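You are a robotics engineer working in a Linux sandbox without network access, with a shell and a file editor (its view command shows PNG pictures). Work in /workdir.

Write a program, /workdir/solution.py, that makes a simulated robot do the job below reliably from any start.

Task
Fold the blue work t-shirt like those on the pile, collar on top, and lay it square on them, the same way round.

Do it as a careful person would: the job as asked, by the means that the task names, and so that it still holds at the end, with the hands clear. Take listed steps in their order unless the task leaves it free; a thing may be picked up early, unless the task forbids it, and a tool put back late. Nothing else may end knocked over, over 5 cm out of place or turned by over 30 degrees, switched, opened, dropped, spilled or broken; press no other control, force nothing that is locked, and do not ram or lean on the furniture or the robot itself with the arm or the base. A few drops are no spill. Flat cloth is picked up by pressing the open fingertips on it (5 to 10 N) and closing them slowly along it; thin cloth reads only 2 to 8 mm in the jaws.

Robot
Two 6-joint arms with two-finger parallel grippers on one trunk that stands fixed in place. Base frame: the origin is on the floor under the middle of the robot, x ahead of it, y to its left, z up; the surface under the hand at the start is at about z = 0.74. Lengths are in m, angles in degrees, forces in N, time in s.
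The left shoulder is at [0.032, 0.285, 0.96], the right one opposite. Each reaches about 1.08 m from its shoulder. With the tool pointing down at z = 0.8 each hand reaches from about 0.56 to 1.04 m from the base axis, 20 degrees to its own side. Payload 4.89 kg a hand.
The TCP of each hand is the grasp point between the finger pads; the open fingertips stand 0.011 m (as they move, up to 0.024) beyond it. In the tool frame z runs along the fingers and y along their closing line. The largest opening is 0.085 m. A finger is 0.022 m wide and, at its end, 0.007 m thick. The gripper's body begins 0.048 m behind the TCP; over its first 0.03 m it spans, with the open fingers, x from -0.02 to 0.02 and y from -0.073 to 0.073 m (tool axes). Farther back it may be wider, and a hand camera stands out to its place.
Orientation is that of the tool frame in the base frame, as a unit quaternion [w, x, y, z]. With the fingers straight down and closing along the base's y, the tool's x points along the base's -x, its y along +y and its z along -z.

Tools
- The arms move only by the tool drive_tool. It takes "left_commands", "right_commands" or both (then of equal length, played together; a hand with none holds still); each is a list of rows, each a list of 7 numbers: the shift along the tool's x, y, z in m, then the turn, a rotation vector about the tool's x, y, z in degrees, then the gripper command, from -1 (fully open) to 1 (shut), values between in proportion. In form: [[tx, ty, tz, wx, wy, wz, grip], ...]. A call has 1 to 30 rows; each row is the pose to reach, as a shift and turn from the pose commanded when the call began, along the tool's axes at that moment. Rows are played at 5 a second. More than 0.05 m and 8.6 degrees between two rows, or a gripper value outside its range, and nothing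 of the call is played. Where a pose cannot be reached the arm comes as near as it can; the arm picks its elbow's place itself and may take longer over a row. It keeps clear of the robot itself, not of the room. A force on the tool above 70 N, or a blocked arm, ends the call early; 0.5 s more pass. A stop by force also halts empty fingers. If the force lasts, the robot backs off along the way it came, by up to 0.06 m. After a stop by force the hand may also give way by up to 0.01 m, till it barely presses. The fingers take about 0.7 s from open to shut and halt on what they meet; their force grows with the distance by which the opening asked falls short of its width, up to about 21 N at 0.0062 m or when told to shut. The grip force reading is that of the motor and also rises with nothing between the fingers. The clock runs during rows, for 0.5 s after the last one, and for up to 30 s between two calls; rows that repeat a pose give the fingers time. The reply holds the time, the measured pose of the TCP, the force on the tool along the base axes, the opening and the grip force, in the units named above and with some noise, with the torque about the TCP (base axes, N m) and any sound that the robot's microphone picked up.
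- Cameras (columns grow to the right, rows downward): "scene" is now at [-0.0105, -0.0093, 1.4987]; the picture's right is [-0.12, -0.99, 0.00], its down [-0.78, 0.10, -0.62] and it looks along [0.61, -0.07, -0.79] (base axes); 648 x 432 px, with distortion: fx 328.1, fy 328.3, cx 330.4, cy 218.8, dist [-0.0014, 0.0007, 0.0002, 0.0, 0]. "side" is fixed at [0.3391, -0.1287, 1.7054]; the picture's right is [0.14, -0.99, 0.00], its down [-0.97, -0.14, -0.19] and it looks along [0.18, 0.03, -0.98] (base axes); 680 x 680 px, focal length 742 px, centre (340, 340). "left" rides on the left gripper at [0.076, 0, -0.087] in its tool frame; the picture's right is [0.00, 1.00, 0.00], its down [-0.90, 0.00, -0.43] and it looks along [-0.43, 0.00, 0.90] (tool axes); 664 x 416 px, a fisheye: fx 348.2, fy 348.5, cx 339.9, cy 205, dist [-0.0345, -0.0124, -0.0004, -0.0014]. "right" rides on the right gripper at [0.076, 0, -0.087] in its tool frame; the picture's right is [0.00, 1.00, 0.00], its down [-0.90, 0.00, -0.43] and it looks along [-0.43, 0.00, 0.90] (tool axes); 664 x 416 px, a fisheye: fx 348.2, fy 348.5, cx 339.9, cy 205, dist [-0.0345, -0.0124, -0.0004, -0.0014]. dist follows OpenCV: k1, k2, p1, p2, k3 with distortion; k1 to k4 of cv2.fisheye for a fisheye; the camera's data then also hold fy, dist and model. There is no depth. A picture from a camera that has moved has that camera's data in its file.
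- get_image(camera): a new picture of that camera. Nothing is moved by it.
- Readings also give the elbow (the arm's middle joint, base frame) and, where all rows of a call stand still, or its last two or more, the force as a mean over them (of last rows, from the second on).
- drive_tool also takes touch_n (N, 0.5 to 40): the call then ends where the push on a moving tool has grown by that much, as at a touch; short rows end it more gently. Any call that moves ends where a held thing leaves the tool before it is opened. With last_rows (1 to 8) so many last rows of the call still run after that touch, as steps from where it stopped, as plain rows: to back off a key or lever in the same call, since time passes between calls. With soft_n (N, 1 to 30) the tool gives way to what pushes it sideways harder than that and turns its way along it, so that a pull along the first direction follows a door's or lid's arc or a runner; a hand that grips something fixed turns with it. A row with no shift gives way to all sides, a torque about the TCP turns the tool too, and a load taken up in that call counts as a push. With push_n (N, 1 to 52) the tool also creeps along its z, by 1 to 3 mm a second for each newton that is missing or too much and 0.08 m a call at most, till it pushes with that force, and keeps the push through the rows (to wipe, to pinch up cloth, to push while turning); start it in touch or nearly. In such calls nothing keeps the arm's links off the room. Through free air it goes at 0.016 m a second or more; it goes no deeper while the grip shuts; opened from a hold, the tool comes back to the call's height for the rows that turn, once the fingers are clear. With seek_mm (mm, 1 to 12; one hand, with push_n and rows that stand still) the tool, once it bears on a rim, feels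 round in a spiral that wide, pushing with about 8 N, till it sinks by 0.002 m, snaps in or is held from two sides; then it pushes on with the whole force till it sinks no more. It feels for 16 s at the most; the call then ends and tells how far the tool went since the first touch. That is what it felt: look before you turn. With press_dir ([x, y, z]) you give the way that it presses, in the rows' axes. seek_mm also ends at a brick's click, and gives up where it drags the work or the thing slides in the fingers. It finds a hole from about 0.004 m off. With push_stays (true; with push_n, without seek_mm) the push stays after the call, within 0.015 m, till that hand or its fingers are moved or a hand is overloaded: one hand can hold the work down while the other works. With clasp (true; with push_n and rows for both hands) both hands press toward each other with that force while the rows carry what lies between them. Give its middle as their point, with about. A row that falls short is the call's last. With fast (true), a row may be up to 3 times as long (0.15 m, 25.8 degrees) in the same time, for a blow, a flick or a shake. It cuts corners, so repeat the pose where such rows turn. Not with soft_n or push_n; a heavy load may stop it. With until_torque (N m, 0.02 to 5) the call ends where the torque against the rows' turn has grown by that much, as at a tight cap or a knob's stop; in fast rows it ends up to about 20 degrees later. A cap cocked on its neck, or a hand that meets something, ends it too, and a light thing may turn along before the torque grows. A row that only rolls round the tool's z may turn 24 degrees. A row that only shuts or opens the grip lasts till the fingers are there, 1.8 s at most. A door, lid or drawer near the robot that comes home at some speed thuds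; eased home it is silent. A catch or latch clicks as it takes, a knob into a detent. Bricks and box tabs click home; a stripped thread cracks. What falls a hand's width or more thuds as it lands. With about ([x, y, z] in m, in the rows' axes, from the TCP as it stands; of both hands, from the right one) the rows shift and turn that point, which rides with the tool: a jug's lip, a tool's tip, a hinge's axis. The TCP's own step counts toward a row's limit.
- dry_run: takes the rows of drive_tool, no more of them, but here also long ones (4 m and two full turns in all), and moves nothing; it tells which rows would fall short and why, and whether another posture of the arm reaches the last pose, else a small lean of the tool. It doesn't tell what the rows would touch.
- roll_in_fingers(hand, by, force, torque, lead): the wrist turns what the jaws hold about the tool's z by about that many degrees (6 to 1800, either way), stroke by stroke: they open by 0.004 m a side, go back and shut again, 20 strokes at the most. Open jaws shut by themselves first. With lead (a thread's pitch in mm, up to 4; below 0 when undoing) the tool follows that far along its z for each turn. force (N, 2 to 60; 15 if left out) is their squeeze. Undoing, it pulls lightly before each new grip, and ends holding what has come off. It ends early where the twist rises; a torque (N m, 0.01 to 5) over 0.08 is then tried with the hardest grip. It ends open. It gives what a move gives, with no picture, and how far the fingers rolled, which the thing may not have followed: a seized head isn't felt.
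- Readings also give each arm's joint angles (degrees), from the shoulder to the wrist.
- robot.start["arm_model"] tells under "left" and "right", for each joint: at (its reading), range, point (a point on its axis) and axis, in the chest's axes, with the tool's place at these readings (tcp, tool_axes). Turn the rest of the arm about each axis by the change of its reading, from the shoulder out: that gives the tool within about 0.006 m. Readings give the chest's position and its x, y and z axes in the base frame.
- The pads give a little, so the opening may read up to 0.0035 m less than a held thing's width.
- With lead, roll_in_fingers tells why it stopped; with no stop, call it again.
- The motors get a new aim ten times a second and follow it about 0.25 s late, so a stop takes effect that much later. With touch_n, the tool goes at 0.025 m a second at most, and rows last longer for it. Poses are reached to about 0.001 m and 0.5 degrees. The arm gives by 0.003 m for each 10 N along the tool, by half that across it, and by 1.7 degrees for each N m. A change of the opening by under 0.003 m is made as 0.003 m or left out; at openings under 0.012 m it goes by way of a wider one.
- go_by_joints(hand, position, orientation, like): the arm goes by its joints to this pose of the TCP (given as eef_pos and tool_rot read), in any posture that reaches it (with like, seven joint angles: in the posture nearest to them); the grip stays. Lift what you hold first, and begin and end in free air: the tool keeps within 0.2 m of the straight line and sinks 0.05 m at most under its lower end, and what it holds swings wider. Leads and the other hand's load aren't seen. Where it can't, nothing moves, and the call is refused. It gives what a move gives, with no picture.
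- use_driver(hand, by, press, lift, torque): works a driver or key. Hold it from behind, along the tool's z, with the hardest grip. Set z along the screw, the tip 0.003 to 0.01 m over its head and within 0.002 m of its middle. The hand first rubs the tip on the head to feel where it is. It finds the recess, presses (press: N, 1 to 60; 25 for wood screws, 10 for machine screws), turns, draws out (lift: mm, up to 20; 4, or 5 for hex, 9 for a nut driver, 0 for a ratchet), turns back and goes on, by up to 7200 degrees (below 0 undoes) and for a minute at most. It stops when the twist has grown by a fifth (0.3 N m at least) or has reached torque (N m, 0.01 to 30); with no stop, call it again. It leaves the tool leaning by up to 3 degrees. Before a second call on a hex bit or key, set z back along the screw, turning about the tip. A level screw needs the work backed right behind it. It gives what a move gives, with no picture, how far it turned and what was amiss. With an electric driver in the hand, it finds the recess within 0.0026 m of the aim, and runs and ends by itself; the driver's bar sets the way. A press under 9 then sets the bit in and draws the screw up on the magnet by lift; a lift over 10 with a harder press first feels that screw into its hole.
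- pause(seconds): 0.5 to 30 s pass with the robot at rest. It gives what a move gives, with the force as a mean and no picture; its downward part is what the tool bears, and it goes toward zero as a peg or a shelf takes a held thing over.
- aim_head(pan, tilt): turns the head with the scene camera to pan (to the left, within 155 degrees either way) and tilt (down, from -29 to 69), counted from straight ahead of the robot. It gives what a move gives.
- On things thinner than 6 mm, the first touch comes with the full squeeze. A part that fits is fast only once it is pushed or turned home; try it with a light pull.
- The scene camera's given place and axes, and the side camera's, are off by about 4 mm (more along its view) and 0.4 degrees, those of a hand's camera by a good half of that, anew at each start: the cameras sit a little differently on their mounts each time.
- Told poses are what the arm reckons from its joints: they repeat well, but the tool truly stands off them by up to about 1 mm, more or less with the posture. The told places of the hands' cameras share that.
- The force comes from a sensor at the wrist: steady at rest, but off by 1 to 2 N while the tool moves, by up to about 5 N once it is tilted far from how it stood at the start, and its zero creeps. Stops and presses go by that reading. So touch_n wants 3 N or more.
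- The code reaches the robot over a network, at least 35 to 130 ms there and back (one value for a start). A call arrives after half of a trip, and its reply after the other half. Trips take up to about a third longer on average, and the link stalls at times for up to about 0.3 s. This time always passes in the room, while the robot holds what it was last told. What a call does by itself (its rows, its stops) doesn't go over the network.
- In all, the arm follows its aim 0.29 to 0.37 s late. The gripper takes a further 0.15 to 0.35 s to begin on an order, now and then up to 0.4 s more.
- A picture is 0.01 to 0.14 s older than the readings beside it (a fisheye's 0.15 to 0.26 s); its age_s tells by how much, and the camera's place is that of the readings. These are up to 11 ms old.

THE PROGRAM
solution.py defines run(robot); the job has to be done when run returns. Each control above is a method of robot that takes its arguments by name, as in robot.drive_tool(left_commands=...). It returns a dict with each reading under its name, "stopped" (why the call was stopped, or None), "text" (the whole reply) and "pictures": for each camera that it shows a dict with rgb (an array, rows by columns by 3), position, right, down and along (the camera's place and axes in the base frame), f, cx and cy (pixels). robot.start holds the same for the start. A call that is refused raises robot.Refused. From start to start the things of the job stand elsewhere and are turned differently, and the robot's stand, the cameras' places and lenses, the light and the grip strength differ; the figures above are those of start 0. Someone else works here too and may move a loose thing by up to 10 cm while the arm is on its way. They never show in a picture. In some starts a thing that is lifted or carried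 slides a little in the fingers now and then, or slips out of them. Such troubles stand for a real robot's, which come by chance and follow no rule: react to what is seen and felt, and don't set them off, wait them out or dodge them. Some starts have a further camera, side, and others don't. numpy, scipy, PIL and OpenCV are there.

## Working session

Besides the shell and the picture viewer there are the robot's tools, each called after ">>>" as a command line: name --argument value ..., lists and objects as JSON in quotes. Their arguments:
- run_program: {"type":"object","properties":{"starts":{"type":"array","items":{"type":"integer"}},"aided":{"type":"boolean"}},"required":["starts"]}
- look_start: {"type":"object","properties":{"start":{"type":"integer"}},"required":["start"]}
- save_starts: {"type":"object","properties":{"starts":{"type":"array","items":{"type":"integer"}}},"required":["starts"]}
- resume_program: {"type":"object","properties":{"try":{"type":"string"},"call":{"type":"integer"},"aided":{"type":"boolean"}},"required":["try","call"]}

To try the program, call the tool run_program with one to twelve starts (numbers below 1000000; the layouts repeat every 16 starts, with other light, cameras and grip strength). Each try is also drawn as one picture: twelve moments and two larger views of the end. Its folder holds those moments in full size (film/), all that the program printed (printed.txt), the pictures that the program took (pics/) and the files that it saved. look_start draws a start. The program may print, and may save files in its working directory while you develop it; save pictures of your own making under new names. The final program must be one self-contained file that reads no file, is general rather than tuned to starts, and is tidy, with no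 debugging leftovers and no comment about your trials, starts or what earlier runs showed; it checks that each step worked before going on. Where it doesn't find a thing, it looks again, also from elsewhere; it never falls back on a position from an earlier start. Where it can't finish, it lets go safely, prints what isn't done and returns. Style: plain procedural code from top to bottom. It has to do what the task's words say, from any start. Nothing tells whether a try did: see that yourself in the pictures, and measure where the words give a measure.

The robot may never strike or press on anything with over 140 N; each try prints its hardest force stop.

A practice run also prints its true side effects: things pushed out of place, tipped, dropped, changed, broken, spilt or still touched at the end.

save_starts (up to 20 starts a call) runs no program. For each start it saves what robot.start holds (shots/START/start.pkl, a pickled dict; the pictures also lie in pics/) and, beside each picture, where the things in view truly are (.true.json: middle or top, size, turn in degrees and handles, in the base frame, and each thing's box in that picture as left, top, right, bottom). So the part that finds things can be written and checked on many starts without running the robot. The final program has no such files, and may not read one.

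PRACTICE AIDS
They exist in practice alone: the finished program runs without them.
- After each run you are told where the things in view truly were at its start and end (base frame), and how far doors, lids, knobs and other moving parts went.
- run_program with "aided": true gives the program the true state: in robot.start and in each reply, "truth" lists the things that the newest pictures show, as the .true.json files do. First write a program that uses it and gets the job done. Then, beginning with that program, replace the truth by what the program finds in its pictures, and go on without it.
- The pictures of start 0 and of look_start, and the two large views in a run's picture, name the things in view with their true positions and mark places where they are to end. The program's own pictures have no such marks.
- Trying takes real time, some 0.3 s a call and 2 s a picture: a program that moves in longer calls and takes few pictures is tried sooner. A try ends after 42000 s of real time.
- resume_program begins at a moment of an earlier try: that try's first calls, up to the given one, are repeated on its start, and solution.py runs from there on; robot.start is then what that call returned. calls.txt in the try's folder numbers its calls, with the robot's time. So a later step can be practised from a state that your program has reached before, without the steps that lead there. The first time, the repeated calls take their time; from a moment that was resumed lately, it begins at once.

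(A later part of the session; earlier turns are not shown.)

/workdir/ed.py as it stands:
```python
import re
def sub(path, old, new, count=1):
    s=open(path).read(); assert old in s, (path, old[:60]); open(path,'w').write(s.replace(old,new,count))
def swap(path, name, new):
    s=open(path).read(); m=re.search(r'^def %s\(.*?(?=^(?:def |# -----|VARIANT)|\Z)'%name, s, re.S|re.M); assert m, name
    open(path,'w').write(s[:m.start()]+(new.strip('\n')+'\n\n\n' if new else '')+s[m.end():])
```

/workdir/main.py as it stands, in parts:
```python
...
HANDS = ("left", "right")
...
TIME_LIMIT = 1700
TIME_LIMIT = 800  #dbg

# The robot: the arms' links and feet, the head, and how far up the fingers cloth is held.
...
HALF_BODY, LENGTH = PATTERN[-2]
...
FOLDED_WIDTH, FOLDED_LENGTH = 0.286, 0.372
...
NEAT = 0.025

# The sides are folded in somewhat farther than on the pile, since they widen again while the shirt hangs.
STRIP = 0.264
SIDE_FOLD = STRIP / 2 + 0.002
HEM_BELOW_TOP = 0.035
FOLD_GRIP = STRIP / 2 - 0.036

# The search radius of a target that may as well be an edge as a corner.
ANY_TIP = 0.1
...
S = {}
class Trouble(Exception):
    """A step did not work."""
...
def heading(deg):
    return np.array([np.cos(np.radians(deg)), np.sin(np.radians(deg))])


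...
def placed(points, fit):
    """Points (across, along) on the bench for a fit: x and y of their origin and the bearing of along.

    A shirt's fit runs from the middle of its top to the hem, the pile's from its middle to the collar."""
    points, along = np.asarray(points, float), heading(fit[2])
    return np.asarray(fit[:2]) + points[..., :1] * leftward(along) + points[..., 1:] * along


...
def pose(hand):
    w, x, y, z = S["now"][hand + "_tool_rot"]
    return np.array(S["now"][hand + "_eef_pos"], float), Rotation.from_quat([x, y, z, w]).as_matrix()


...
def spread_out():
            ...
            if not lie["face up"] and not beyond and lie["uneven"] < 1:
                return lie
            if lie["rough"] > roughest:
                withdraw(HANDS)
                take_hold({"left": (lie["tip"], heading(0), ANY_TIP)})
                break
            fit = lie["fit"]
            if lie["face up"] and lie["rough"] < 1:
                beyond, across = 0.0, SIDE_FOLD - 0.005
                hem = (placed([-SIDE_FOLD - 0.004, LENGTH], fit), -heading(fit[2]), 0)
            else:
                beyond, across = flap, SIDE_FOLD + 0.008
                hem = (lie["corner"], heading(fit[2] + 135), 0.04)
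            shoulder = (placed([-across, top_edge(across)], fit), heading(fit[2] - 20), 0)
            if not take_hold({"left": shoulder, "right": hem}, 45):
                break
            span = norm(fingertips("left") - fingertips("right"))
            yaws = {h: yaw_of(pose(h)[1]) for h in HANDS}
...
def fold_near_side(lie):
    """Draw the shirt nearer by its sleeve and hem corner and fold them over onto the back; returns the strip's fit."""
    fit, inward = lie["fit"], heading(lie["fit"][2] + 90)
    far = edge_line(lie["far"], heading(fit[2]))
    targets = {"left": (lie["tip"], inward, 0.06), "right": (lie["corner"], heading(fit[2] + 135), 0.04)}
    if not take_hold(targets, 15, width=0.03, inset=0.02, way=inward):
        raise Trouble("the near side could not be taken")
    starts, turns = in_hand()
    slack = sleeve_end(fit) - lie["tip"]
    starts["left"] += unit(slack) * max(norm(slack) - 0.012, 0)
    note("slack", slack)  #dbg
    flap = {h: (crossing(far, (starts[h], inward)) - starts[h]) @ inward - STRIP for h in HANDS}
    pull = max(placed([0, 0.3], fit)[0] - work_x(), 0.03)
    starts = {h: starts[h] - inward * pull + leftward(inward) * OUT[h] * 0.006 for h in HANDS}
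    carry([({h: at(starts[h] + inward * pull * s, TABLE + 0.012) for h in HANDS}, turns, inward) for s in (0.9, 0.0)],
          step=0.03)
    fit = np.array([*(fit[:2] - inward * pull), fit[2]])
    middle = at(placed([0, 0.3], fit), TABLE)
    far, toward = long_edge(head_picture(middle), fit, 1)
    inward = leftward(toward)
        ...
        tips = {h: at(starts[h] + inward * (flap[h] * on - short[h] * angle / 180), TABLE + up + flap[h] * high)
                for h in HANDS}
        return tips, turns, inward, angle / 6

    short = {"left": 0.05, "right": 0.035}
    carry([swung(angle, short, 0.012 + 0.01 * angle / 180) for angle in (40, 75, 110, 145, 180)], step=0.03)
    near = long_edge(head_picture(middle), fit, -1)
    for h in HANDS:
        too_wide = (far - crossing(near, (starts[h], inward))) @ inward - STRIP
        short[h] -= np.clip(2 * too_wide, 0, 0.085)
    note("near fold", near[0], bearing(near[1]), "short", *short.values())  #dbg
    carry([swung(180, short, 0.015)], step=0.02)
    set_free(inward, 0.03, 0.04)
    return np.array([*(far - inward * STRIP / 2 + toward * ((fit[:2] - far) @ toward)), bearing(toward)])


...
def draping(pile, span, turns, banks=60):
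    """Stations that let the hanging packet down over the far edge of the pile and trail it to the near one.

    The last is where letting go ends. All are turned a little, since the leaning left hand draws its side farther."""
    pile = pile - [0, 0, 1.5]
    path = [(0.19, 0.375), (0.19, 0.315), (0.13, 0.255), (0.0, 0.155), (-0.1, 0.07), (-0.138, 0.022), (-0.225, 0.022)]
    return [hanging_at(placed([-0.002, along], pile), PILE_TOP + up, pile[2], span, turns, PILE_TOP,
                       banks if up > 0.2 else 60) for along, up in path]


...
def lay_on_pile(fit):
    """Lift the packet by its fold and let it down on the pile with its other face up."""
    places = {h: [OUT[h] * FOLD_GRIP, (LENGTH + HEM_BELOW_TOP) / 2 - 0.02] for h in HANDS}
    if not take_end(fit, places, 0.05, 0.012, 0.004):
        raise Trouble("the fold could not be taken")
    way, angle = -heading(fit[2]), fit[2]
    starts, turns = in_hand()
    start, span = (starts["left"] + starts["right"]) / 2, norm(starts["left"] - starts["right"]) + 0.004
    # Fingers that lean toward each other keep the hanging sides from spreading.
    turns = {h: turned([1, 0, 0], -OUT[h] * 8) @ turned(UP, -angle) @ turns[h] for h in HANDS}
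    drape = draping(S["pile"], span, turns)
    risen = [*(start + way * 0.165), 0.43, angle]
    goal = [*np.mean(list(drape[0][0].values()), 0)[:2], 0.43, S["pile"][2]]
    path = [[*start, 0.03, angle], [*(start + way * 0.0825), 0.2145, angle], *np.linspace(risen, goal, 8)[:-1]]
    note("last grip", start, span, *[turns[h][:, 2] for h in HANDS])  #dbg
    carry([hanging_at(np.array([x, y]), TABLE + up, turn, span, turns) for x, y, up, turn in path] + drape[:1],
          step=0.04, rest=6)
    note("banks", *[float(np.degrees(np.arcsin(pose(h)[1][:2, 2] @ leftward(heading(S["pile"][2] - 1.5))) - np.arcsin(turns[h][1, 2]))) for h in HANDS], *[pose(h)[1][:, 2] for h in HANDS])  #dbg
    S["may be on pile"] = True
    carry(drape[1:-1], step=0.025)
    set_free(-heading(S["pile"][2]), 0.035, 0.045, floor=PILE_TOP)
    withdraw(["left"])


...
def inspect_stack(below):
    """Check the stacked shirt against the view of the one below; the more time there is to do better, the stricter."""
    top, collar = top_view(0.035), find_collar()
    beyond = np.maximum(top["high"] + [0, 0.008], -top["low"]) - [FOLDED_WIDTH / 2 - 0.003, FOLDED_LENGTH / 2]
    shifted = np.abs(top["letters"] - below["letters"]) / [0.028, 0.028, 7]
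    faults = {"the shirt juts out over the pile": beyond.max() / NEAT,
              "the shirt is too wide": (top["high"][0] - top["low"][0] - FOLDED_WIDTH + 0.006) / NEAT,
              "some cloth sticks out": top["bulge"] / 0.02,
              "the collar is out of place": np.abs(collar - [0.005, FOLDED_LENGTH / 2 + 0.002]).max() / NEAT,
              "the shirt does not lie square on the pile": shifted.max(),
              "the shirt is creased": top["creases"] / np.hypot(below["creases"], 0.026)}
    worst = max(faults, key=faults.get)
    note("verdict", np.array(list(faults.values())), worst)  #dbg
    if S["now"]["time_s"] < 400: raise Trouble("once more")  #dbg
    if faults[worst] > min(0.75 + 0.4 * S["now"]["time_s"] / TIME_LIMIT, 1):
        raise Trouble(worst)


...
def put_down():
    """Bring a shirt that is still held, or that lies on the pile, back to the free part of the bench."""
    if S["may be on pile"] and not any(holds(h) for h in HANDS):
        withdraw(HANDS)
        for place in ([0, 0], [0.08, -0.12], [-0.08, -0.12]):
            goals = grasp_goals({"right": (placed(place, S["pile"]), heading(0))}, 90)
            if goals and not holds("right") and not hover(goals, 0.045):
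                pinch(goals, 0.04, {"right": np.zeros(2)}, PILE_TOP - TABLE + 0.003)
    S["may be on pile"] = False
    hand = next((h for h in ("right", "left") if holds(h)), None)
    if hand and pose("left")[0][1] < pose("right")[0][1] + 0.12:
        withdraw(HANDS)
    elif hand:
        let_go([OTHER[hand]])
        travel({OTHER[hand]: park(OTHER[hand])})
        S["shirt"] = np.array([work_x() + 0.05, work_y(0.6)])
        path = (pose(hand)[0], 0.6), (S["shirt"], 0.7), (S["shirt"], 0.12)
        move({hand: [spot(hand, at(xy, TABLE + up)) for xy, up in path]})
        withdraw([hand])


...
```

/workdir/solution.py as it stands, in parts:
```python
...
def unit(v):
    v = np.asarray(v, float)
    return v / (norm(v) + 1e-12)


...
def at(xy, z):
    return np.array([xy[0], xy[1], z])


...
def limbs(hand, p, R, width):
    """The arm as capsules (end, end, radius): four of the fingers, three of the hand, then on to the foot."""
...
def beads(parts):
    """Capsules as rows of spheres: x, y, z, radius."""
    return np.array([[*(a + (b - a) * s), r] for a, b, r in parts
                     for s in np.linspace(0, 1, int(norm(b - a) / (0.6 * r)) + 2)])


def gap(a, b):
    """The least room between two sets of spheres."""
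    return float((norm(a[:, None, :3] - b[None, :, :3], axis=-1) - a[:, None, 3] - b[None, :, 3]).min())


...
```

```bash
cd /workdir && cat > e50.py <<'E'
from ed import sub
M='main.py'
sub(M,'''# The sides are folded in somewhat farther than on the pile, since they widen again while the shirt hangs.
STRIP = 0.264
SIDE_FOLD = STRIP / 2 + 0.002
HEM_BELOW_TOP = 0.035
''','''# The sides are folded in somewhat farther than on the pile, since they widen again while the shirt hangs.
# They widen most at the shoulders, which the left hand folds.
STRIP = 0.264
STRIP_AT = {"left": STRIP - 0.014, "right": STRIP + 0.006}
SIDE_FOLD = STRIP / 2 + 0.002
HEM_BELOW_TOP = 0.03
''')
sub(M,'''- starts[h]) @ inward - STRIP for h in HANDS}''','''- starts[h]) @ inward - STRIP_AT[h] for h in HANDS}''')
sub(M,'''(starts[h], inward))) @ inward - STRIP
''','''(starts[h], inward))) @ inward - STRIP_AT[h]
''')
sub(M,'0.0, SIDE_FOLD - 0.005','0.0, SIDE_FOLD - 0.009')
sub(M,'[-SIDE_FOLD - 0.004, LENGTH]','[-SIDE_FOLD - 0.007, LENGTH]')
sub(M,'pile = pile - [0, 0, 1.5]','pile = pile - [0, 0, 0.5]')
sub(M,'heading(S["pile"][2] - 1.5)','heading(S["pile"][2] - 0.5)')
sub(M,'(-0.138, 0.022)','(-0.14, 0.022)')
sub(M,'placed([-0.002, along], pile)','placed([0.004, along], pile)')
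sub(M,'width=0.03, inset=0.02, way=inward):','width=0.03, inset=0.02, way=inward, least=0.0018):')
sub(M,'''        path = (pose(hand)[0], 0.6), (S["shirt"], 0.7), (S["shirt"], 0.12)
''','''        path = (pose(hand)[0], 0.6), (S["shirt"] - [0, 0.15], 0.6), (S["shirt"] + [0, 0.15], 0.1)
''')
sub(M,'''/ [0.028, 0.028, 7]
''','''/ [0.028, 0.033, 7]
    off_middle = np.abs(collar - [0.005, FOLDED_LENGTH / 2 + 0.009]) / [NEAT, 0.04]
''')
sub(M,'''np.abs(collar - [0.005, FOLDED_LENGTH / 2 + 0.002]).max() / NEAT,''','''off_middle.max(),''')
sub(M,'''    if S["now"]["time_s"] < 400: raise Trouble("once more")  #dbg
''','')
sub(M,'''TIME_LIMIT = 800  #dbg
''','')
E
PYTHONPATH=.:$PYTHONPATH python3 e50.py && python3 mk.py; diff old/main035.py main.py; for k in 81 83 84 85 86 87 88 89 91 92 93 94; do echo == $k; awk '/^t=/{t=$1} /^(verdict|collar|top view)/{print t,$0}' runs/035_start$k/log.txt; done
```

```text
unused local s in along_line
unused local width in best_pair
unused local first in play
unused local rest in move
unused local width in set_jaws
unused local least in blobs
unused local start in survey
unused local near in toward_other
unused local least_x in grasp_goals
unused local width in hover
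unused local least in take_hold
unused local width in set_free
unused local sink in set_free
unused local finger in set_free
unused local fit in look_along
unused local stations in lay_end
unused local x in hem_to_side
unused local s in fold_near_side
unused local short in swung
unused local up in swung
unused local on in swung
unused local high in swung
unused local s in inspect_strip
unused local places in take_end
unused local radius in fold_hem
unused local turns in fold_hem
unused local ends in fold_hem
unused local pic in measure_pile
unused local middle in hanging_at
unused local height in hanging_at
unused local span in hanging_at
unused local turns in hanging_at
unused local span in draping
unused local turns in draping
unused local banks in draping
unused: [] 1611 lines
21d20
< TIME_LIMIT = 800  #dbg
47a47
> # They widen most at the shoulders, which the left hand folds.
48a49
> STRIP_AT = {"left": STRIP - 0.014, "right": STRIP + 0.006}
50c51
< HEM_BELOW_TOP = 0.035
---
> HEM_BELOW_TOP = 0.03
1201,1202c1202,1203
<                 beyond, across = 0.0, SIDE_FOLD - 0.005
<                 hem = (placed([-SIDE_FOLD - 0.004, LENGTH], fit), -heading(fit[2]), 0)
---
>                 beyond, across = 0.0, SIDE_FOLD - 0.009
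>                 hem = (placed([-SIDE_FOLD - 0.007, LENGTH], fit), -heading(fit[2]), 0)
1227c1228
<     if not take_hold(targets, 15, width=0.03, inset=0.02, way=inward):
---
>     if not take_hold(targets, 15, width=0.03, inset=0.02, way=inward, least=0.0018):
1233c1234
<     flap = {h: (crossing(far, (starts[h], inward)) - starts[h]) @ inward - STRIP for h in HANDS}
---
>     flap = {h: (crossing(far, (starts[h], inward)) - starts[h]) @ inward - STRIP_AT[h] for h in HANDS}
1254c1255
<         too_wide = (far - crossing(near, (starts[h], inward))) @ inward - STRIP
---
>         too_wide = (far - crossing(near, (starts[h], inward))) @ inward - STRIP_AT[h]
1402,1404c1403,1405
<     pile = pile - [0, 0, 1.5]
<     path = [(0.19, 0.375), (0.19, 0.315), (0.13, 0.255), (0.0, 0.155), (-0.1, 0.07), (-0.138, 0.022), (-0.225, 0.022)]
<     return [hanging_at(placed([-0.002, along], pile), PILE_TOP + up, pile[2], span, turns, PILE_TOP,
---
>     pile = pile - [0, 0, 0.5]
>     path = [(0.19, 0.375), (0.19, 0.315), (0.13, 0.255), (0.0, 0.155), (-0.1, 0.07), (-0.14, 0.022), (-0.225, 0.022)]
>     return [hanging_at(placed([0.004, along], pile), PILE_TOP + up, pile[2], span, turns, PILE_TOP,
1449c1450
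<     note("banks", *[float(np.degrees(np.arcsin(pose(h)[1][:2, 2] @ leftward(heading(S["pile"][2] - 1.5))) - np.arcsin(turns[h][1, 2]))) for h in HANDS], *[pose(h)[1][:, 2] for h in HANDS])  #dbg
---
>     note("banks", *[float(np.degrees(np.arcsin(pose(h)[1][:2, 2] @ leftward(heading(S["pile"][2] - 0.5))) - np.arcsin(turns[h][1, 2]))) for h in HANDS], *[pose(h)[1][:, 2] for h in HANDS])  #dbg
1522c1523,1524
<     shifted = np.abs(top["letters"] - below["letters"]) / [0.028, 0.028, 7]
---
>     shifted = np.abs(top["letters"] - below["letters"]) / [0.028, 0.033, 7]
>     off_middle = np.abs(collar - [0.005, FOLDED_LENGTH / 2 + 0.009]) / [NEAT, 0.04]
1526c1528
<               "the collar is out of place": np.abs(collar - [0.005, FOLDED_LENGTH / 2 + 0.002]).max() / NEAT,
---
>               "the collar is out of place": off_middle.max(),
1531d1532
<     if S["now"]["time_s"] < 400: raise Trouble("once more")  #dbg
1570c1571
<         path = (pose(hand)[0], 0.6), (S["shirt"], 0.7), (S["shirt"], 0.12)
---
>         path = (pose(hand)[0], 0.6), (S["shirt"] - [0, 0.15], 0.6), (S["shirt"] + [0, 0.15], 0.1)
== 81
t=527.9 top view [-0.136, -0.186] [0.14, 0.16] 0.004 [0.002, -0.08, -0.715] 0.013
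t=558.9 top view [-0.152, -0.188] [0.136, 0.178] 0.01 [0.006, -0.063, 0.93] 0.019
t=561.3 collar [-0.001, 0.225] 0.70096993
t=561.3 verdict [0.48, 0.32, 0.5, 1.48, 0.591, 0.645] the collar is out of place
== 83
t=196.9 top view [-0.136, -0.188] [0.138, 0.154] 0.004 [0.002, -0.081, 0.248] 0.013
t=229.5 top view [-0.162, -0.2] [0.134, 0.158] 0.008 [-0.024, -0.084, 5.575] 0.018
t=231.9 collar [-0.048, 0.177] 0.66143304
t=231.9 verdict [0.88, 0.64, 0.4, 2.12, 0.941, 0.625] the collar is out of place
t=623.9 top view [-0.134, -0.186] [0.14, 0.156] 0.006 [0.003, -0.08, -0.208] 0.013
t=657.6 top view [-0.16, -0.188] [0.136, 0.172] 0.006 [-0.011, -0.084, -3.16] 0.019
t=660.8 collar [-0.009, 0.176] 0.7765928
t=660.8 verdict [0.8, 0.64, 0.3, 0.56, 0.492, 0.643] the shirt juts out over the pile
== 84
t=198.4 top view [-0.136, -0.188] [0.138, 0.156] 0.006 [0.002, -0.08, 0.174] 0.013
t=231.9 top view [-0.16, -0.188] [0.14, 0.174] 0.016 [-0.006, -0.065, 8.868] 0.019
t=234.3 collar [-0.033, 0.2] 0.82188267
t=234.3 verdict [0.8, 0.8, 0.8, 1.52, 1.242, 0.645] the collar is out of place
t=531.6 top view [-0.134, -0.188] [0.14, 0.156] 0.006 [0.001, -0.081, -0.243] 0.012
t=564.9 top view [-0.146, -0.188] [0.154, 0.184] 0.01 [0.024, -0.072, -5.175] 0.025
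t=567.4 collar [0.025, 0.189] 0.7622898
t=567.4 verdict [0.56, 0.8, 0.5, 0.8, 0.825, 0.875] the shirt is creased
== 85
t=241.7 top view [-0.136, -0.186] [0.136, 0.154] 0.002 [0.001, -0.08, 0.003] 0.013
t=276.3 top view [-0.152, -0.19] [0.14, 0.188] 0.01 [-0.006, -0.07, 3.405] 0.015
t=278.7 collar [-0.023, 0.195] 0.5786148
t=278.7 verdict [0.48, 0.48, 0.5, 1.12, 0.486, 0.535] the collar is out of place
t=481.6 top view [-0.134, -0.188] [0.14, 0.154] 0.004 [0.004, -0.08, 0.182] 0.013
t=516.3 top view [-0.148, -0.194] [0.144, 0.176] 0.01 [0.003, -0.087, 1.099] 0.013
t=518.8 collar [-0.002, 0.179] 0.6847417
t=518.8 verdict [0.32, 0.48, 0.5, 0.36, 0.251, 0.437] some cloth sticks out
== 86
t=715.0 top view [-0.132, -0.188] [0.138, 0.152] 0.002 [0.002, -0.082, -0.335] 0.011
t=746.7 top view [-0.148, -0.19] [0.144, 0.176] 0.014 [0.012, -0.074, 3.415] 0.014
t=749.2 collar [-0.001, 0.192] 0.742784
t=749.2 verdict [0.32, 0.48, 0.7, 0.24, 0.536, 0.476] some cloth sticks out
== 87
t=481.6 top view [-0.134, -0.188] [0.136, 0.152] 0.004 [0.002, -0.082, 0.43] 0.011
t=517.1 top view [-0.148, -0.19] [0.152, 0.168] 0.014 [-0.001, -0.05, -1.554] 0.021
t=519.6 collar [-0.005, 0.217] 0.7276157
t=519.6 verdict [0.48, 0.8, 0.7, 1.16, 1.153, 0.749] the collar is out of place
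== 88
t=211.5 top view [-0.136, -0.188] [0.138, 0.154] 0.006 [0.003, -0.08, 0.228] 0.012
t=243.0 top view [-0.152, -0.192] [0.154, 0.178] 0.014 [-0.004, -0.079, 2.787] 0.016
t=245.5 collar [-0.01, 0.187] 0.65643483
t=245.5 verdict [0.56, 1.04, 0.7, 0.6, 0.366, 0.564] the shirt is too wide
t=618.9 top view [-0.136, -0.188] [0.136, 0.154] 0.004 [0.002, -0.08, 0.247] 0.012
t=651.4 top view [-0.154, -0.188] [0.136, 0.174] 0.01 [0.003, -0.057, 1.394] 0.019
t=653.9 collar [-0.012, 0.224] 0.5735851
t=653.9 verdict [0.56, 0.4, 0.5, 1.44, 0.822, 0.662] the collar is out of place
== 89
t=223.6 top view [-0.136, -0.186] [0.136, 0.15] 0.006 [0.0, -0.081, -0.068] 0.01
t=255.9 top view [-0.148, -0.188] [0.154, 0.182] 0.012 [0.01, -0.071, -2.139] 0.012
t=258.3 collar [0.02, 0.197] 0.98162156
t=258.3 verdict [0.56, 0.88, 0.6, 0.6, 0.364, 0.426] the shirt is too wide
t=546.1 top view [-0.134, -0.188] [0.136, 0.15] 0.004 [0.002, -0.082, 0.256] 0.011
t=578.8 top view [-0.146, -0.188] [0.146, 0.174] 0.01 [0.004, -0.052, 2.238] 0.017
t=581.2 collar [-0.005, 0.213] 0.78498805
t=581.2 verdict [0.24, 0.48, 0.5, 1.0, 1.067, 0.621] the shirt does not lie square on the pile
== 91
t=224.2 top view [-0.134, -0.188] [0.138, 0.152] 0.006 [0.002, -0.082, 0.151] 0.012
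t=258.5 top view [-0.156, -0.19] [0.142, 0.174] 0.016 [0.019, -0.06, 5.099] 0.016
t=260.9 collar [0.003, 0.207] 0.79903704
t=260.9 verdict [0.64, 0.72, 0.8, 0.76, 0.806, 0.546] the shirt does not lie square on the pile
t=528.9 top view [-0.136, -0.186] [0.138, 0.152] 0.006 [0.002, -0.08, 0.203] 0.012
t=563.5 top view [-0.144, -0.19] [0.144, 0.17] 0.014 [0.016, -0.066, 1.135] 0.019
t=566.1 collar [0.007, 0.202] 0.7855361
t=566.1 verdict [0.16, 0.32, 0.7, 0.56, 0.499, 0.663] some cloth sticks out
== 92
t=580.4 top view [-0.136, -0.186] [0.138, 0.156] 0.004 [0.003, -0.08, 0.309] 0.012
t=613.7 top view [-0.148, -0.186] [0.142, 0.172] 0.012 [0.013, -0.075, -0.034] 0.016
t=616.2 collar [0.007, 0.212] 0.6322241
t=616.2 verdict [0.32, 0.4, 0.6, 0.96, 0.365, 0.562] the collar is out of place
== 93
t=280.3 top view [-0.134, -0.188] [0.138, 0.152] 0.004 [0.001, -0.083, -0.183] 0.013
t=313.9 top view [-0.156, -0.19] [0.15, 0.184] 0.014 [0.024, -0.068, 4.637] 0.014
t=316.4 collar [0.009, 0.198] 0.6575154
t=316.4 verdict [0.64, 1.04, 0.7, 0.4, 0.811, 0.494] the shirt is too wide
t=525.8 top view [-0.134, -0.188] [0.138, 0.152] 0.004 [0.002, -0.082, -0.261] 0.012
t=561.4 top view [-0.154, -0.188] [0.152, 0.186] 0.014 [0.006, -0.074, -10.765] 0.023
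t=563.9 collar [0.023, 0.183] 0.62036824
t=563.9 verdict [0.56, 1.04, 0.7, 0.72, 1.501, 0.81] the shirt does not lie square on the pile
== 94
t=206.1 top view [-0.134, -0.188] [0.138, 0.152] 0.006 [0.003, -0.082, -0.205] 0.012
t=241.8 top view [-0.15, -0.198] [0.154, 0.168] 0.014 [0.001, -0.089, 2.276] 0.012
t=244.3 collar [-0.004, 0.177] 0.7402801
t=244.3 verdict [0.56, 0.96, 0.7, 0.44, 0.355, 0.422] the shirt is too wide
t=541.4 top view [-0.134, -0.188] [0.138, 0.152] 0.008 [0.002, -0.083, -0.85] 0.011
t=574.7 top view [-0.15, -0.188] [0.136, 0.18] 0.008 [-0.009, -0.064, -0.108] 0.016
t=577.1 collar [-0.01, 0.202] 0.6055794
t=577.1 verdict [0.4, 0.24, 0.4, 0.6, 0.689, 0.55] the shirt does not lie square on the pile
```

```bash
cd /workdir/sim && export OMP_NUM_THREADS=1 OPENBLAS_NUM_THREADS=1; (python3 r7.py 0 1 2 3 4 5 6 7 > /tmp/ra.txt 2>&1 & python3 r7.py 8 9 10 11 12 13 14 15 > /tmp/rb.txt 2>&1; wait); cut -c1-250 /tmp/ra.txt /tmp/rb.txt; cat r7.py
```

```text
== 0
pile goal [0.537, -0.445, 1.0]
TROUBLE the shirt does not lie square on the pile
== 1
pile goal [0.464, -0.242, 19.0]
TROUBLE the shirt is creased
== 2
pile goal [0.528, -0.461, 3.0]
TIGHT 0.012 run>goes_well>fold_and_stack>lay_on_pile>set_free>move
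travel (5, 2) 0.014
TIGHT 0.015 run>goes_well>fold_and_stack>lay_on_pile>withdraw>travel>move
TROUBLE the shirt juts out over the pile
== 3
pile goal [0.771, -0.231, 14.0]
TROUBLE the shirt does not lie square on the pile
== 4
pile goal [0.807, -0.249, 22.0]
TROUBLE the shirt does not lie square on the pile
== 5
pile goal [0.535, -0.438, -0.116]
TROUBLE the shirt is too wide
== 6
pile goal [0.535, -0.295, -13.0]
TROUBLE the shirt juts out over the pile
== 7
no grasp {'left': (array([ 0.77118401, -0.23620256]), array([-0.08802648,  0.99611814]), 0), 'right': (array([ 0.5773564 , -0.25333101]), array([-0.08802648,  0.99611814]), 0)}
pile goal [0.56, -0.446, 14.0]
TROUBLE the shirt juts out over the pile
== 8
pile goal [0.416, -0.219, 7.0]
TROUBLE some cloth sticks out
== 9
pile goal [0.602, -0.376, 5.0]
TROUBLE the shirt juts out over the pile
== 10
pile goal [0.636, -0.261, -10.0]
TROUBLE the shirt juts out over the pile
== 11
pile goal [0.623, -0.423, 17.0]
TROUBLE the shirt does not lie square on the pile
== 12
pile goal [0.741, -0.321, 22.0]
TROUBLE the shirt juts out over the pile
== 13
pile goal [0.588, -0.434, 13.0]
TROUBLE the shirt juts out over the pile
== 14
pile goal [0.725, -0.362, 22.0]
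TROUBLE the shirt is too wide
== 15
pile goal [0.57, -0.374, 12.883]
TROUBLE the shirt juts out over the pile
# r7.py SEEDS... : one whole go (and the start of a retry) from a flat shirt; lists troubles and tight travels
import bot
from bot import *
import traceback, multiprocessing as mp
class Stop(BaseException): pass
def one(seed):
    G,b,S=prepare(seed,**{**params(14),"mu_self":0.5}); os.makedirs(f'/tmp/k{seed}',exist_ok=True); os.chdir(f'/tmp/k{seed}'); os.system('rm -f *')
    G['watch_hands']=lambda *a:None; n=[0]; worst=[9,'']; pl=G['play']
    def play(paths,**o):
        m=len(next(iter(paths.values())))
        P={h:paths.get(h,[(*G['pose'](h),S['jaw'][h])]*m) for h in G['HANDS']}
        g=min(G['gap'](G['beads'](G['limbs']('left',*a)),G['beads'](G['limbs']('right',*c))) for a,c in zip(P['left'],P['right']))
        if g<0.018: G['note']('TIGHT',g,b.where()[-70:])
        return pl(paths,**o)
    G['play']=play
    def spread():
        n[0]+=1
        if n[0]>int(os.environ.get('GOES',1)): raise Stop()
        G['withdraw'](G['HANDS']); top=max(max(G['left_end'](S['pile'])+0.11,-0.25)+0.675,S['least collar y'])
        c=b.c; a,d=c.U[:,0].copy(),c.U[:,1]; z=np.full(len(a),T+0.0013); h=0.135; a=-a
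        m=a>h; z[m]+=0.003; a[m]=2*h-a[m]
        x=max(G['lay_start']()+0.14,S['bench']['front']+0.03)+0.372; c.X[:,0]=x+a; c.X[:,1]=top-d; c.X[:,2]=z; c.V[:]=0; c.still=0; b.idle(1); S['shirt']=np.array([x,top-0.3])
        return G['inspect_side'](np.array([x,top,-90.]))
    G['spread_out']=spread; G['print']=lambda *a,**k:k and print(*a,**k)
    try: G['run'](b)
    except Stop: pass
    except Exception: traceback.print_exc()
    return f'== {seed}\n'+''.join(l[:200].rstrip()+'\n' for l in open('log.txt') if l.startswith(('TROUBLE','travel','TIGHT','pile goal','no grasp','   >>')))
with mp.get_context('fork').Pool(2,maxtasksperchild=1) as p:
    for r in p.imap(one,[int(a) for a in sys.argv[1:]]): print(r,end='',flush=True)
```

```bash
cd /workdir; grep -n -B12 -A8 'TIGHT 0.012' /tmp/k2/log.txt | grep -v truth | cut -c1-230; for r in 034_start66 034_start64 032_start50; do grep -E '^(sweep|banks|pile goal|pile seen|travel)' runs/$r/log.txt | cut -c1-200; done
```

```text
68-   pic 16 right
69-target left [0.698, 0.14] [0.022, 1.0] 0 -> [0.699, 0.145] [0.022, 1.0]
70-target right [0.506, 0.144] [0.022, 1.0] 0 -> [0.506, 0.14] [0.022, 1.0]
71-t=55.3 n=5 real=0 | l [0.702 0.157 0.762] F[0.0, 0.0, 0.0] w=0.05 | r [0.507 0.152 0.76 ] F[0.0, 0.0, 0.0] w=0.05
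72-t=57.5 n=5 real=2 | l [0.704 0.182 0.766] F[-0.1, -1.3, 1.3] w=0.004 | r [0.507 0.177 0.764] F[0.1, -0.8, 0.8] w=0.004
73-last grip [0.604, 0.18] 0.198 [-0.0, -0.309, -0.951] [-0.0, 0.139, -0.99]
74-t=64.2 n=30 real=5 | l [ 0.73  -0.024  1.193] F[-0.8, -1.2, -0.5] w=0.004 | r [ 0.611 -0.19   1.194] F[0.8, 1.3, -0.4] w=0.004
75-t=68.7 n=19 real=3 | l [ 0.702 -0.346  1.172] F[0.5, -1.9, -0.3] w=0.004 | r [ 0.724 -0.549  1.179] F[-0.5, 1.9, -0.7] w=0.004
76-banks -0.0 0.0 [0.836, -0.273, -0.476] [-0.178, 0.132, -0.975]
77-t=74.0 n=23 real=3 | l [ 0.386 -0.36   0.826] F[-0.1, -1.5, 0.2] w=0.004 | r [ 0.395 -0.564  0.826] F[0.2, 1.3, 0.1] w=0.004
78-sweep 0.045 left [-0.15 -0.32 -0.94] [-0.15 -0.32 -0.94] right [-0.18  0.13 -0.98] [-0.18  0.13 -0.98]
79:TIGHT 0.012 run>goes_well>fold_and_stack>lay_on_pile>set_free>move
80-t=77.3 n=11 real=3 | l [ 0.323 -0.363  0.877] F[0.0, 0.0, 0.0] w=0.035 | r [ 0.332 -0.567  0.878] F[0.0, 0.0, 0.0] w=0.035
81-travel (5, 2) 0.014
82-TIGHT 0.015 run>goes_well>fold_and_stack>lay_on_pile>withdraw>travel>move
83-t=81.0 n=15 real=2 | l [0.42 0.62 1.05] F[0.0, 0.0, 0.0] w=0.045 | r [ 0.42 -0.4   1.05] F[0.0, 0.0, 0.0] w=0.045
84-t=82.5 n=4 real=0 | l [0.42 0.62 1.05] F[0.0, 0.0, 0.0] w=0.045 | r [ 0.358 -0.47   1.14 ] F[0.0, 0.0, 0.0] w=0.085
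86-   pic 17 right
87-top view [-0.142, -0.264] [0.138, 0.17] 0.006 [-0.005, -0.143, 1.979] 0.024
sweep 0.04 left [-0.5   0.02 -0.87] [-0.5   0.02 -0.87] right [-0.5   0.01 -0.87] [-0.5   0.01 -0.87]
sweep 0.05 left [-0.   -0.34 -0.94] [-0.   -0.34 -0.94] right [ 0.    0.18 -0.98] [-0.    0.5  -0.86]
pile seen [0.536, -0.462, 2.379] 0.267 [([0.532, -0.461, 0.769], 3.0), ([0.547, -0.454, 0.749], 0.0)]
pile goal [0.536, -0.422, 2.379]
pile seen [0.532, -0.424, 4.289] 0.261 [([0.527, -0.424, 0.769], 4.0), ([0.543, -0.421, 0.749], 2.0)]
banks 0.251 -0.439 [0.619, -0.365, -0.696] [-0.173, 0.075, -0.982]
sweep 0.045 left [-0.1  -0.43 -0.9 ] [-0.1  -0.43 -0.9 ] right [-0.17  0.08 -0.98] [-0.17  0.08 -0.98]
pile seen [0.528, -0.455, 4.734] 0.271 [([0.535, -0.457, 0.769], 4.0), ([0.55, -0.454, 0.749], 2.0)]
sweep 0.04 left [-0.5  -0.01 -0.87] [-0.5  -0.01 -0.87] right [-0.5  -0.   -0.86] [-0.5  -0.   -0.86]
sweep 0.05 left [ 0.   -0.34 -0.94] [ 0.   -0.34 -0.94] right [ 0.   -0.17 -0.99] [-0.    0.18 -0.98]
pile seen [0.543, -0.515, 0.311] 0.268 [([0.542, -0.512, 0.769], 1.0), ([0.559, -0.508, 0.749], -2.0)]
pile goal [0.543, -0.445, 5.0]
pile seen [0.537, -0.449, 7.192] 0.262 [([0.536, -0.448, 0.769], 7.0), ([0.551, -0.441, 0.749], 4.0)]
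banks 0.078 -0.316 [0.86, -0.234, -0.454] [-0.161, -0.02, -0.987]
sweep 0.045 left [-0.1  -0.36 -0.93] [-0.26 -0.38 -0.89] right [-0.16 -0.01 -0.99] [-0.16 -0.01 -0.99]
pile seen [0.531, -0.516, 3.805] 0.281 [([0.544, -0.51, 0.769], 2.0), ([0.561, -0.511, 0.749], -1.0)]
sweep 0.04 left [-0.5   0.01 -0.87] [-0.5   0.01 -0.87] right [-0.5   0.02 -0.87] [-0.5   0.02 -0.87]
pile seen [0.535, -0.465, 2.507] 0.266 [([0.532, -0.461, 0.769], 3.0), ([0.547, -0.454, 0.749], 0.0)]
pile goal [0.535, -0.465, 2.507]
sweep 0.05 left [-0.01 -0.34 -0.94] [-0.01 -0.34 -0.94] right [ 0.01  0.18 -0.98] [ 0.02  0.35 -0.94]
sweep 0.045 left [-0.17 -0.01 -0.99] [-0.34 -0.01 -0.94] right [-0.17 -0.   -0.98] [-0.17 -0.   -0.98]
```

```bash
cd /workdir; cat > t49.py <<'E'
from solution import *
def R_of(z,yaw):
    z=unit(z); y=at(heading(yaw+90),0); y=unit(y-z*(y@z)); return np.column_stack([np.cross(y,z),y,z])
for pl,pr in (([0.323,-0.363,0.877],[0.332,-0.567,0.878]),([0.323,-0.363,0.827],[0.332,-0.567,0.828]),([0.386,-0.36,0.826],[0.395,-0.564,0.826])):
    A=limbs('left',np.array(pl),R_of([-0.15,-0.32,-0.94],93),0.035); B=limbs('right',np.array(pr),R_of([-0.18,0.13,-0.98],93),0.035)
    print(sorted((round(gap(beads([a]),beads([b])),3),i,j) for i,a in enumerate(A) for j,b in enumerate(B))[:5])
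E
python3 t49.py
```

```text
[(0.011, 1, 12), (0.021, 6, 12), (0.037, 4, 12), (0.041, 1, 11), (0.044, 0, 12)]
[(0.022, 1, 12), (0.024, 8, 12), (0.026, 6, 12), (0.04, 7, 12), (0.044, 4, 12)]
[(0.071, 8, 12), (0.087, 7, 12), (0.094, 5, 6), (0.094, 8, 11), (0.097, 1, 12)]
```

```bash
cd /workdir; cp main.py old/main036.py; cp solution.py old/dbg036.py; python3 mk.py final | tail -1; cp solution.py old/final036.py; grep -nE 'dbg|note\(|pickle|truth|open\(|imwrite|time\.' solution.py; awk 'length>120' solution.py | wc -l; python3 -m pyflakes solution.py 2>/dev/null; python3 - <<'E'
import ast,builtins,symtable
src=open('/workdir/solution.py').read(); G={}; exec(src,G)
def walk(t):
    for s in t.get_symbols():
        if s.is_global() and s.is_referenced() and s.get_name() not in G and not hasattr(builtins,s.get_name()): print('undefined',s.get_name(),t.get_name())
    for c in t.get_children(): walk(c)
walk(symtable.symtable(src,'s','exec')); print('names ok')
E
sed -n 1,62p solution.py
```

```text
unused: [] 1545 lines
0
names ok
"""Fold the loose t-shirt and lay it on the pile.

The hands pass the shirt from hold to hold till it lies flat with its print down, fold in its sides, fold the hem
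up to the shoulders and let the packet down on the pile with the collar on top. A pile that only one hand can
reach is pushed nearer for that and put back afterwards. A result that is not neat is taken up and done again.
"""
from itertools import islice, product

import cv2
import numpy as np
from numpy.linalg import norm
from scipy import ndimage
from scipy.spatial.transform import Rotation

HANDS = ("left", "right")
OTHER = {"left": "right", "right": "left"}
OUT = {"left": 1.0, "right": -1.0}
UP = np.array([0.0, 0.0, 1.0])
TIME_LIMIT = 1700

# The robot: the arms' links and feet, the head, and how far up the fingers cloth is held.
UPPER, FORE, OFFSET, WRIST, TOOL = 0.425, 0.392, 0.127, 0.1, 0.242
FOOT = {"left": np.array([0.06, 0.42, 0.96]), "right": np.array([0.06, -0.42, 0.96])}
HEAD = np.array([-0.03, 0.0, 1.48])
BITE = 0.011
LEFT_HAND_LEAST_Y = -0.25

# The bench, and the cells into which pictures of it are drawn.
TABLE = 0.74
CELL = 0.003
GRID = np.stack(np.meshgrid(np.arange(0.1, 1.6, CELL), np.arange(-1.4, 1.3, CELL), indexing="ij"), -1)

# Half of the flat shirt's outline from the middle of the neck to the middle of the hem: across, down from the top.
PATTERN = np.array([(0, 0.018), (0.025, 0.016), (0.05, 0.01), (0.072, 0), (0.21, 0.064), (0.372, 0.155), (0.3, 0.277),
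                    (0.24, 0.262), (0.238, 0.675), (0, 0.675)])
HALF_BODY, LENGTH = PATTERN[-2]
SLEEVE_TIP = PATTERN[5]
COLLAR_DEPTH = 0.105

# A folded shirt, and by how much a neat one may differ from it.
FOLDED_WIDTH, FOLDED_LENGTH = 0.286, 0.372
PILE_TOP = TABLE + 0.04
NEAT = 0.025

# The sides are folded in somewhat farther than on the pile, since they widen again while the shirt hangs.
# They widen most at the shoulders, which the left hand folds.
STRIP = 0.264
STRIP_AT = {"left": STRIP - 0.014, "right": STRIP + 0.006}
SIDE_FOLD = STRIP / 2 + 0.002
HEM_BELOW_TOP = 0.03
FOLD_GRIP = STRIP / 2 - 0.036

# The search radius of a target that may as well be an edge as a corner.
ANY_TIP = 0.1

# The robot, its latest readings and what has been found out so far.
S = {}


class Trouble(Exception):
    """A step did not work."""
```

>>> run_program --starts '[96,97,98,99,100,102,103,104,106,108,109,111]' --aided false

```text
start 96: the program ran to its end; ended at 434 s after 247 calls; force stops 0; side effects: none; picture: runs/036_start96/film.png
truly, at the start (base frame, m): blue work t-shirt middle [0.54, -0.075, 0.781], its own corners (two of the hem, then the upper outer ends) [[0.399, -0.052, 0.742], [0.538, -0.057, 0.741], [0.467, -0.164, 0.743], [0.46, -0.007, 0.741]], the middle of its top edge [0.68, -0.062, 0.749], 13% lying open; folded blue work t-shirt middle [0.542, -0.512, 0.769], turned -89.0 degrees; folded blue work t-shirt middle [0.559, -0.508, 0.749], turned -92.0 degrees
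truly, at the end (base frame, m): blue work t-shirt middle [0.538, -0.514, 0.792], its own corners (two of the hem, then the upper outer ends) [[0.66, -0.462, 0.792], [0.67, -0.594, 0.783], [0.631, -0.473, 0.787], [0.616, -0.571, 0.802]], the middle of its top edge [0.722, -0.509, 0.781], 28% lying open; folded blue work t-shirt middle [0.544, -0.509, 0.769], turned -87.0 degrees; folded blue work t-shirt middle [0.561, -0.51, 0.749], turned -90.0 degrees
The shirt lies folded on the pile.

start 97: the program ran to its end; ended at 694 s after 392 calls; force stops 0; side effects: none; picture: runs/036_start97/film.png
truly, at the start (base frame, m): blue work t-shirt middle [0.53, 0.131, 0.781], its own corners (two of the hem, then the upper outer ends) [[0.387, 0.139, 0.742], [0.525, 0.149, 0.741], [0.466, 0.035, 0.743], [0.443, 0.19, 0.741]], the middle of its top edge [0.667, 0.158, 0.749], 13% lying open; folded blue work t-shirt middle [0.465, -0.241, 0.769], turned -71.0 degrees; folded blue work t-shirt middle [0.476, -0.235, 0.749], turned -74.0 degrees
truly, at the end (base frame, m): blue work t-shirt middle [0.446, -0.243, 0.792], its own corners (two of the hem, then the upper outer ends) [[0.529, -0.128, 0.786], [0.596, -0.301, 0.787], [0.518, -0.196, 0.787], [0.54, -0.268, 0.798]], the middle of its top edge [0.624, -0.192, 0.781], 29% lying open; folded blue work t-shirt middle [0.465, -0.241, 0.769], turned -71.0 degrees; folded blue work t-shirt middle [0.476, -0.235, 0.749], turned -74.0 degrees
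Trouble: the collar is out of place
The shirt lies folded on the pile.

start 98: the program ran to its end; ended at 1465 s after 826 calls; force stops 0; side effects: none; picture: runs/036_start98/film.png
truly, at the start (base frame, m): blue work t-shirt middle [0.553, 0.115, 0.781], its own corners (two of the hem, then the upper outer ends) [[0.413, 0.092, 0.742], [0.545, 0.132, 0.741], [0.512, 0.008, 0.743], [0.456, 0.154, 0.741]], the middle of its top edge [0.682, 0.172, 0.749], 13% lying open; folded blue work t-shirt middle [0.532, -0.461, 0.769], turned -87.0 degrees; folded blue work t-shirt middle [0.547, -0.454, 0.749], turned -90.0 degrees
truly, at the end (base frame, m): blue work t-shirt middle [0.649, 0.071, 0.769], its own corners (two of the hem, then the upper outer ends) [[0.702, 0.032, 0.745], [0.66, 0.077, 0.741], [0.602, -0.119, 0.753], [0.621, 0.051, 0.755]], the middle of its top edge [0.71, -0.058, 0.755], 19% lying open; folded blue work t-shirt middle [0.532, -0.461, 0.769], turned -87.0 degrees; folded blue work t-shirt middle [0.547, -0.454, 0.749], turned -90.0 degrees
Trouble: the collar is out of place
Trouble: the shirt is too wide
Trouble: the cloth was lost on the way
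Trouble: the cloth was lost on the way
Not done: the shirt is not neatly folded on the pile.

start 99: the program ran to its end; ended at 476 s after 265 calls; force stops 0; side effects: none; picture: runs/036_start99/film.png
truly, at the start (base frame, m): blue work t-shirt middle [0.806, 0.199, 0.781], its own corners (two of the hem, then the upper outer ends) [[0.672, 0.247, 0.742], [0.807, 0.218, 0.741], [0.718, 0.125, 0.743], [0.74, 0.28, 0.741]], the middle of its top edge [0.946, 0.186, 0.749], 13% lying open; folded blue work t-shirt middle [0.772, -0.385, 0.769], turned -92.0 degrees; folded blue work t-shirt middle [0.789, -0.384, 0.749], turned -95.0 degrees
truly, at the end (base frame, m): blue work t-shirt middle [0.761, -0.389, 0.792], its own corners (two of the hem, then the upper outer ends) [[0.891, -0.313, 0.781], [0.905, -0.496, 0.781], [0.818, -0.346, 0.787], [0.85, -0.403, 0.792]], the middle of its top edge [0.949, -0.413, 0.781], 29% lying open
The shirt lies folded on the pile.

start 100: the program ran to its end; ended at 257 s after 143 calls; force stops 0; side effects: none; picture: runs/036_start100/film.png
truly, at the start (base frame, m): blue work t-shirt middle [0.699, 0.151, 0.781], its own corners (two of the hem, then the upper outer ends) [[0.567, 0.204, 0.742], [0.701, 0.17, 0.741], [0.608, 0.08, 0.743], [0.635, 0.235, 0.741]], the middle of its top edge [0.839, 0.133, 0.749], 13% lying open
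truly, at the end (base frame, m): blue work t-shirt middle [0.825, -0.412, 0.791], its own corners (two of the hem, then the upper outer ends) [[0.942, -0.314, 0.784], [1.013, -0.457, 0.784], [0.89, -0.349, 0.785], [0.922, -0.43, 0.792]], the middle of its top edge [0.987, -0.333, 0.781], 29% lying open
The shirt lies folded on the pile.

start 102: the program ran to its end; ended at 251 s after 152 calls; force stops 0; side effects: none; picture: runs/036_start102/film.png
truly, at the start (base frame, m): blue work t-shirt middle [0.563, 0.177, 0.781], its own corners (two of the hem, then the upper outer ends) [[0.423, 0.207, 0.742], [0.561, 0.195, 0.741], [0.485, 0.092, 0.743], [0.486, 0.249, 0.741]], the middle of its top edge [0.703, 0.182, 0.749], 13% lying open; folded blue work t-shirt middle [0.538, -0.295, 0.769], turned -103.0 degrees
truly, at the end (base frame, m): blue work t-shirt middle [0.52, -0.303, 0.792], its own corners (two of the hem, then the upper outer ends) [[0.691, -0.274, 0.781], [0.653, -0.416, 0.791], [0.587, -0.259, 0.788], [0.583, -0.375, 0.798]], the middle of its top edge [0.688, -0.341, 0.781], 28% lying open; folded blue work t-shirt middle [0.538, -0.295, 0.769], turned -103.0 degrees; folded blue work t-shirt middle [0.553, -0.291, 0.749], turned -105.0 degrees
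The shirt lies folded on the pile.

start 103: the program ran to its end; ended at 480 s after 275 calls; force stops 0; side effects: none; picture: runs/036_start103/film.png
truly, at the start (base frame, m): blue work t-shirt middle [0.563, -0.425, 0.781], its own corners (two of the hem, then the upper outer ends) [[0.421, -0.411, 0.742], [0.559, -0.407, 0.741], [0.495, -0.518, 0.743], [0.478, -0.362, 0.741]], the middle of its top edge [0.701, -0.404, 0.749], 13% lying open
truly, at the end (base frame, m): blue work t-shirt middle [0.558, -0.867, 0.792], its own corners (two of the hem, then the upper outer ends) [[0.723, -0.83, 0.781], [0.656, -1.004, 0.782], [0.643, -0.875, 0.795], [0.614, -0.931, 0.808]], the middle of its top edge [0.735, -0.912, 0.781], 29% lying open
The shirt lies folded on the pile.

start 104: the program ran to its end; ended at 641 s after 344 calls; force stops 0; side effects: none; picture: runs/036_start104/film.png
truly, at the start (base frame, m): blue work t-shirt middle [0.531, 0.072, 0.781], its own corners (two of the hem, then the upper outer ends) [[0.391, 0.048, 0.742], [0.523, 0.089, 0.741], [0.491, -0.036, 0.743], [0.433, 0.11, 0.741]], the middle of its top edge [0.66, 0.129, 0.749], 13% lying open; folded blue work t-shirt middle [0.42, -0.468, 0.769], turned -83.0 degrees; folded blue work t-shirt middle [0.434, -0.455, 0.749], turned -86.0 degrees
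truly, at the end (base frame, m): blue work t-shirt middle [0.408, -0.461, 0.793], its own corners (two of the hem, then the upper outer ends) [[0.532, -0.339, 0.781], [0.548, -0.542, 0.783], [0.475, -0.432, 0.79], [0.508, -0.45, 0.785]], the middle of its top edge [0.594, -0.454, 0.781], 29% lying open; folded blue work t-shirt middle [0.425, -0.463, 0.769], turned -82.0 degrees; folded blue work t-shirt middle [0.442, -0.457, 0.749], turned -84.0 degrees
Trouble: the collar is out of place
The shirt lies folded on the pile.

start 106: the program ran to its end; ended at 234 s after 133 calls; force stops 0; side effects: none; picture: runs/036_start106/film.png
truly, at the start (base frame, m): blue work t-shirt middle [0.629, 0.141, 0.781], its own corners (two of the hem, then the upper outer ends) [[0.488, 0.122, 0.742], [0.622, 0.158, 0.741], [0.585, 0.035, 0.743], [0.533, 0.182, 0.741]], the middle of its top edge [0.759, 0.194, 0.749], 13% lying open; folded blue work t-shirt middle [0.64, -0.262, 0.769], turned -100.0 degrees; folded blue work t-shirt middle [0.655, -0.261, 0.749], turned -103.0 degrees
truly, at the end (base frame, m): blue work t-shirt middle [0.624, -0.262, 0.792], its own corners (two of the hem, then the upper outer ends) [[0.781, -0.232, 0.784], [0.737, -0.362, 0.783], [0.723, -0.236, 0.788], [0.686, -0.329, 0.806]], the middle of its top edge [0.8, -0.304, 0.781], 28% lying open; folded blue work t-shirt middle [0.64, -0.262, 0.769], turned -100.0 degrees; folded blue work t-shirt middle [0.655, -0.261, 0.749], turned -103.0 degrees
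The shirt lies folded on the pile.

start 108: the program ran to its end; ended at 253 s after 143 calls; force stops 0; side effects: none; picture: runs/036_start108/film.png
truly, at the start (base frame, m): blue work t-shirt middle [0.705, 0.064, 0.781], its own corners (two of the hem, then the upper outer ends) [[0.566, 0.029, 0.742], [0.695, 0.079, 0.741], [0.672, -0.047, 0.743], [0.604, 0.094, 0.741]], the middle of its top edge [0.829, 0.13, 0.749], 13% lying open; folded blue work t-shirt middle [0.743, -0.481, 0.769], turned -77.0 degrees; folded blue work t-shirt middle [0.756, -0.469, 0.749], turned -80.0 degrees
truly, at the end (base frame, m): blue work t-shirt middle [0.746, -0.481, 0.792], its own corners (two of the hem, then the upper outer ends) [[0.86, -0.373, 0.786], [0.921, -0.521, 0.784], [0.791, -0.402, 0.795], [0.841, -0.507, 0.798]], the middle of its top edge [0.918, -0.446, 0.781], 28% lying open; folded blue work t-shirt middle [0.755, -0.474, 0.769], turned -73.0 degrees
The shirt lies folded on the pile.

start 109: the program ran to its end; ended at 528 s after 305 calls; force stops 0; side effects: none; picture: runs/036_start109/film.png
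truly, at the start (base frame, m): blue work t-shirt middle [0.548, -0.001, 0.781], its own corners (two of the hem, then the upper outer ends) [[0.407, 0.019, 0.742], [0.545, 0.017, 0.741], [0.477, -0.092, 0.743], [0.466, 0.065, 0.741]], the middle of its top edge [0.688, 0.015, 0.749], 13% lying open; folded blue work t-shirt middle [0.592, -0.432, 0.769], turned -77.0 degrees; folded blue work t-shirt middle [0.604, -0.42, 0.749], turned -79.0 degrees
truly, at the end (base frame, m): blue work t-shirt middle [0.583, -0.438, 0.79], its own corners (two of the hem, then the upper outer ends) [[0.72, -0.359, 0.783], [0.751, -0.527, 0.784], [0.652, -0.377, 0.787], [0.67, -0.471, 0.789]], the middle of its top edge [0.758, -0.394, 0.781], 29% lying open; folded blue work t-shirt middle [0.592, -0.432, 0.769], turned -77.0 degrees; folded blue work t-shirt middle [0.604, -0.42, 0.749], turned -79.0 degrees
Trouble: the shirt is too wide
The shirt lies folded on the pile.

start 111: the program ran to its end; ended at 951 s after 537 calls; force stops 0; side effects: none; picture: runs/036_start111/film.png
truly, at the start (base frame, m): blue work t-shirt middle [0.524, 0.122, 0.781], its own corners (two of the hem, then the upper outer ends) [[0.39, 0.17, 0.742], [0.525, 0.141, 0.741], [0.436, 0.048, 0.743], [0.458, 0.203, 0.741]], the middle of its top edge [0.664, 0.109, 0.749], 13% lying open; folded blue work t-shirt middle [0.574, -0.375, 0.769], turned -77.0 degrees; folded blue work t-shirt middle [0.587, -0.362, 0.749], turned -80.0 degrees
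truly, at the end (base frame, m): blue work t-shirt middle [0.559, -0.379, 0.793], its own corners (two of the hem, then the upper outer ends) [[0.68, -0.273, 0.784], [0.719, -0.423, 0.781], [0.625, -0.329, 0.788], [0.642, -0.442, 0.804]], the middle of its top edge [0.736, -0.333, 0.782], 27% lying open; folded blue work t-shirt middle [0.574, -0.375, 0.769], turned -77.0 degrees; folded blue work t-shirt middle [0.587, -0.362, 0.749], turned -80.0 degrees
Trouble: the collar is out of place
Trouble: the shirt does not lie square on the pile
The shirt lies folded on the pile.
```

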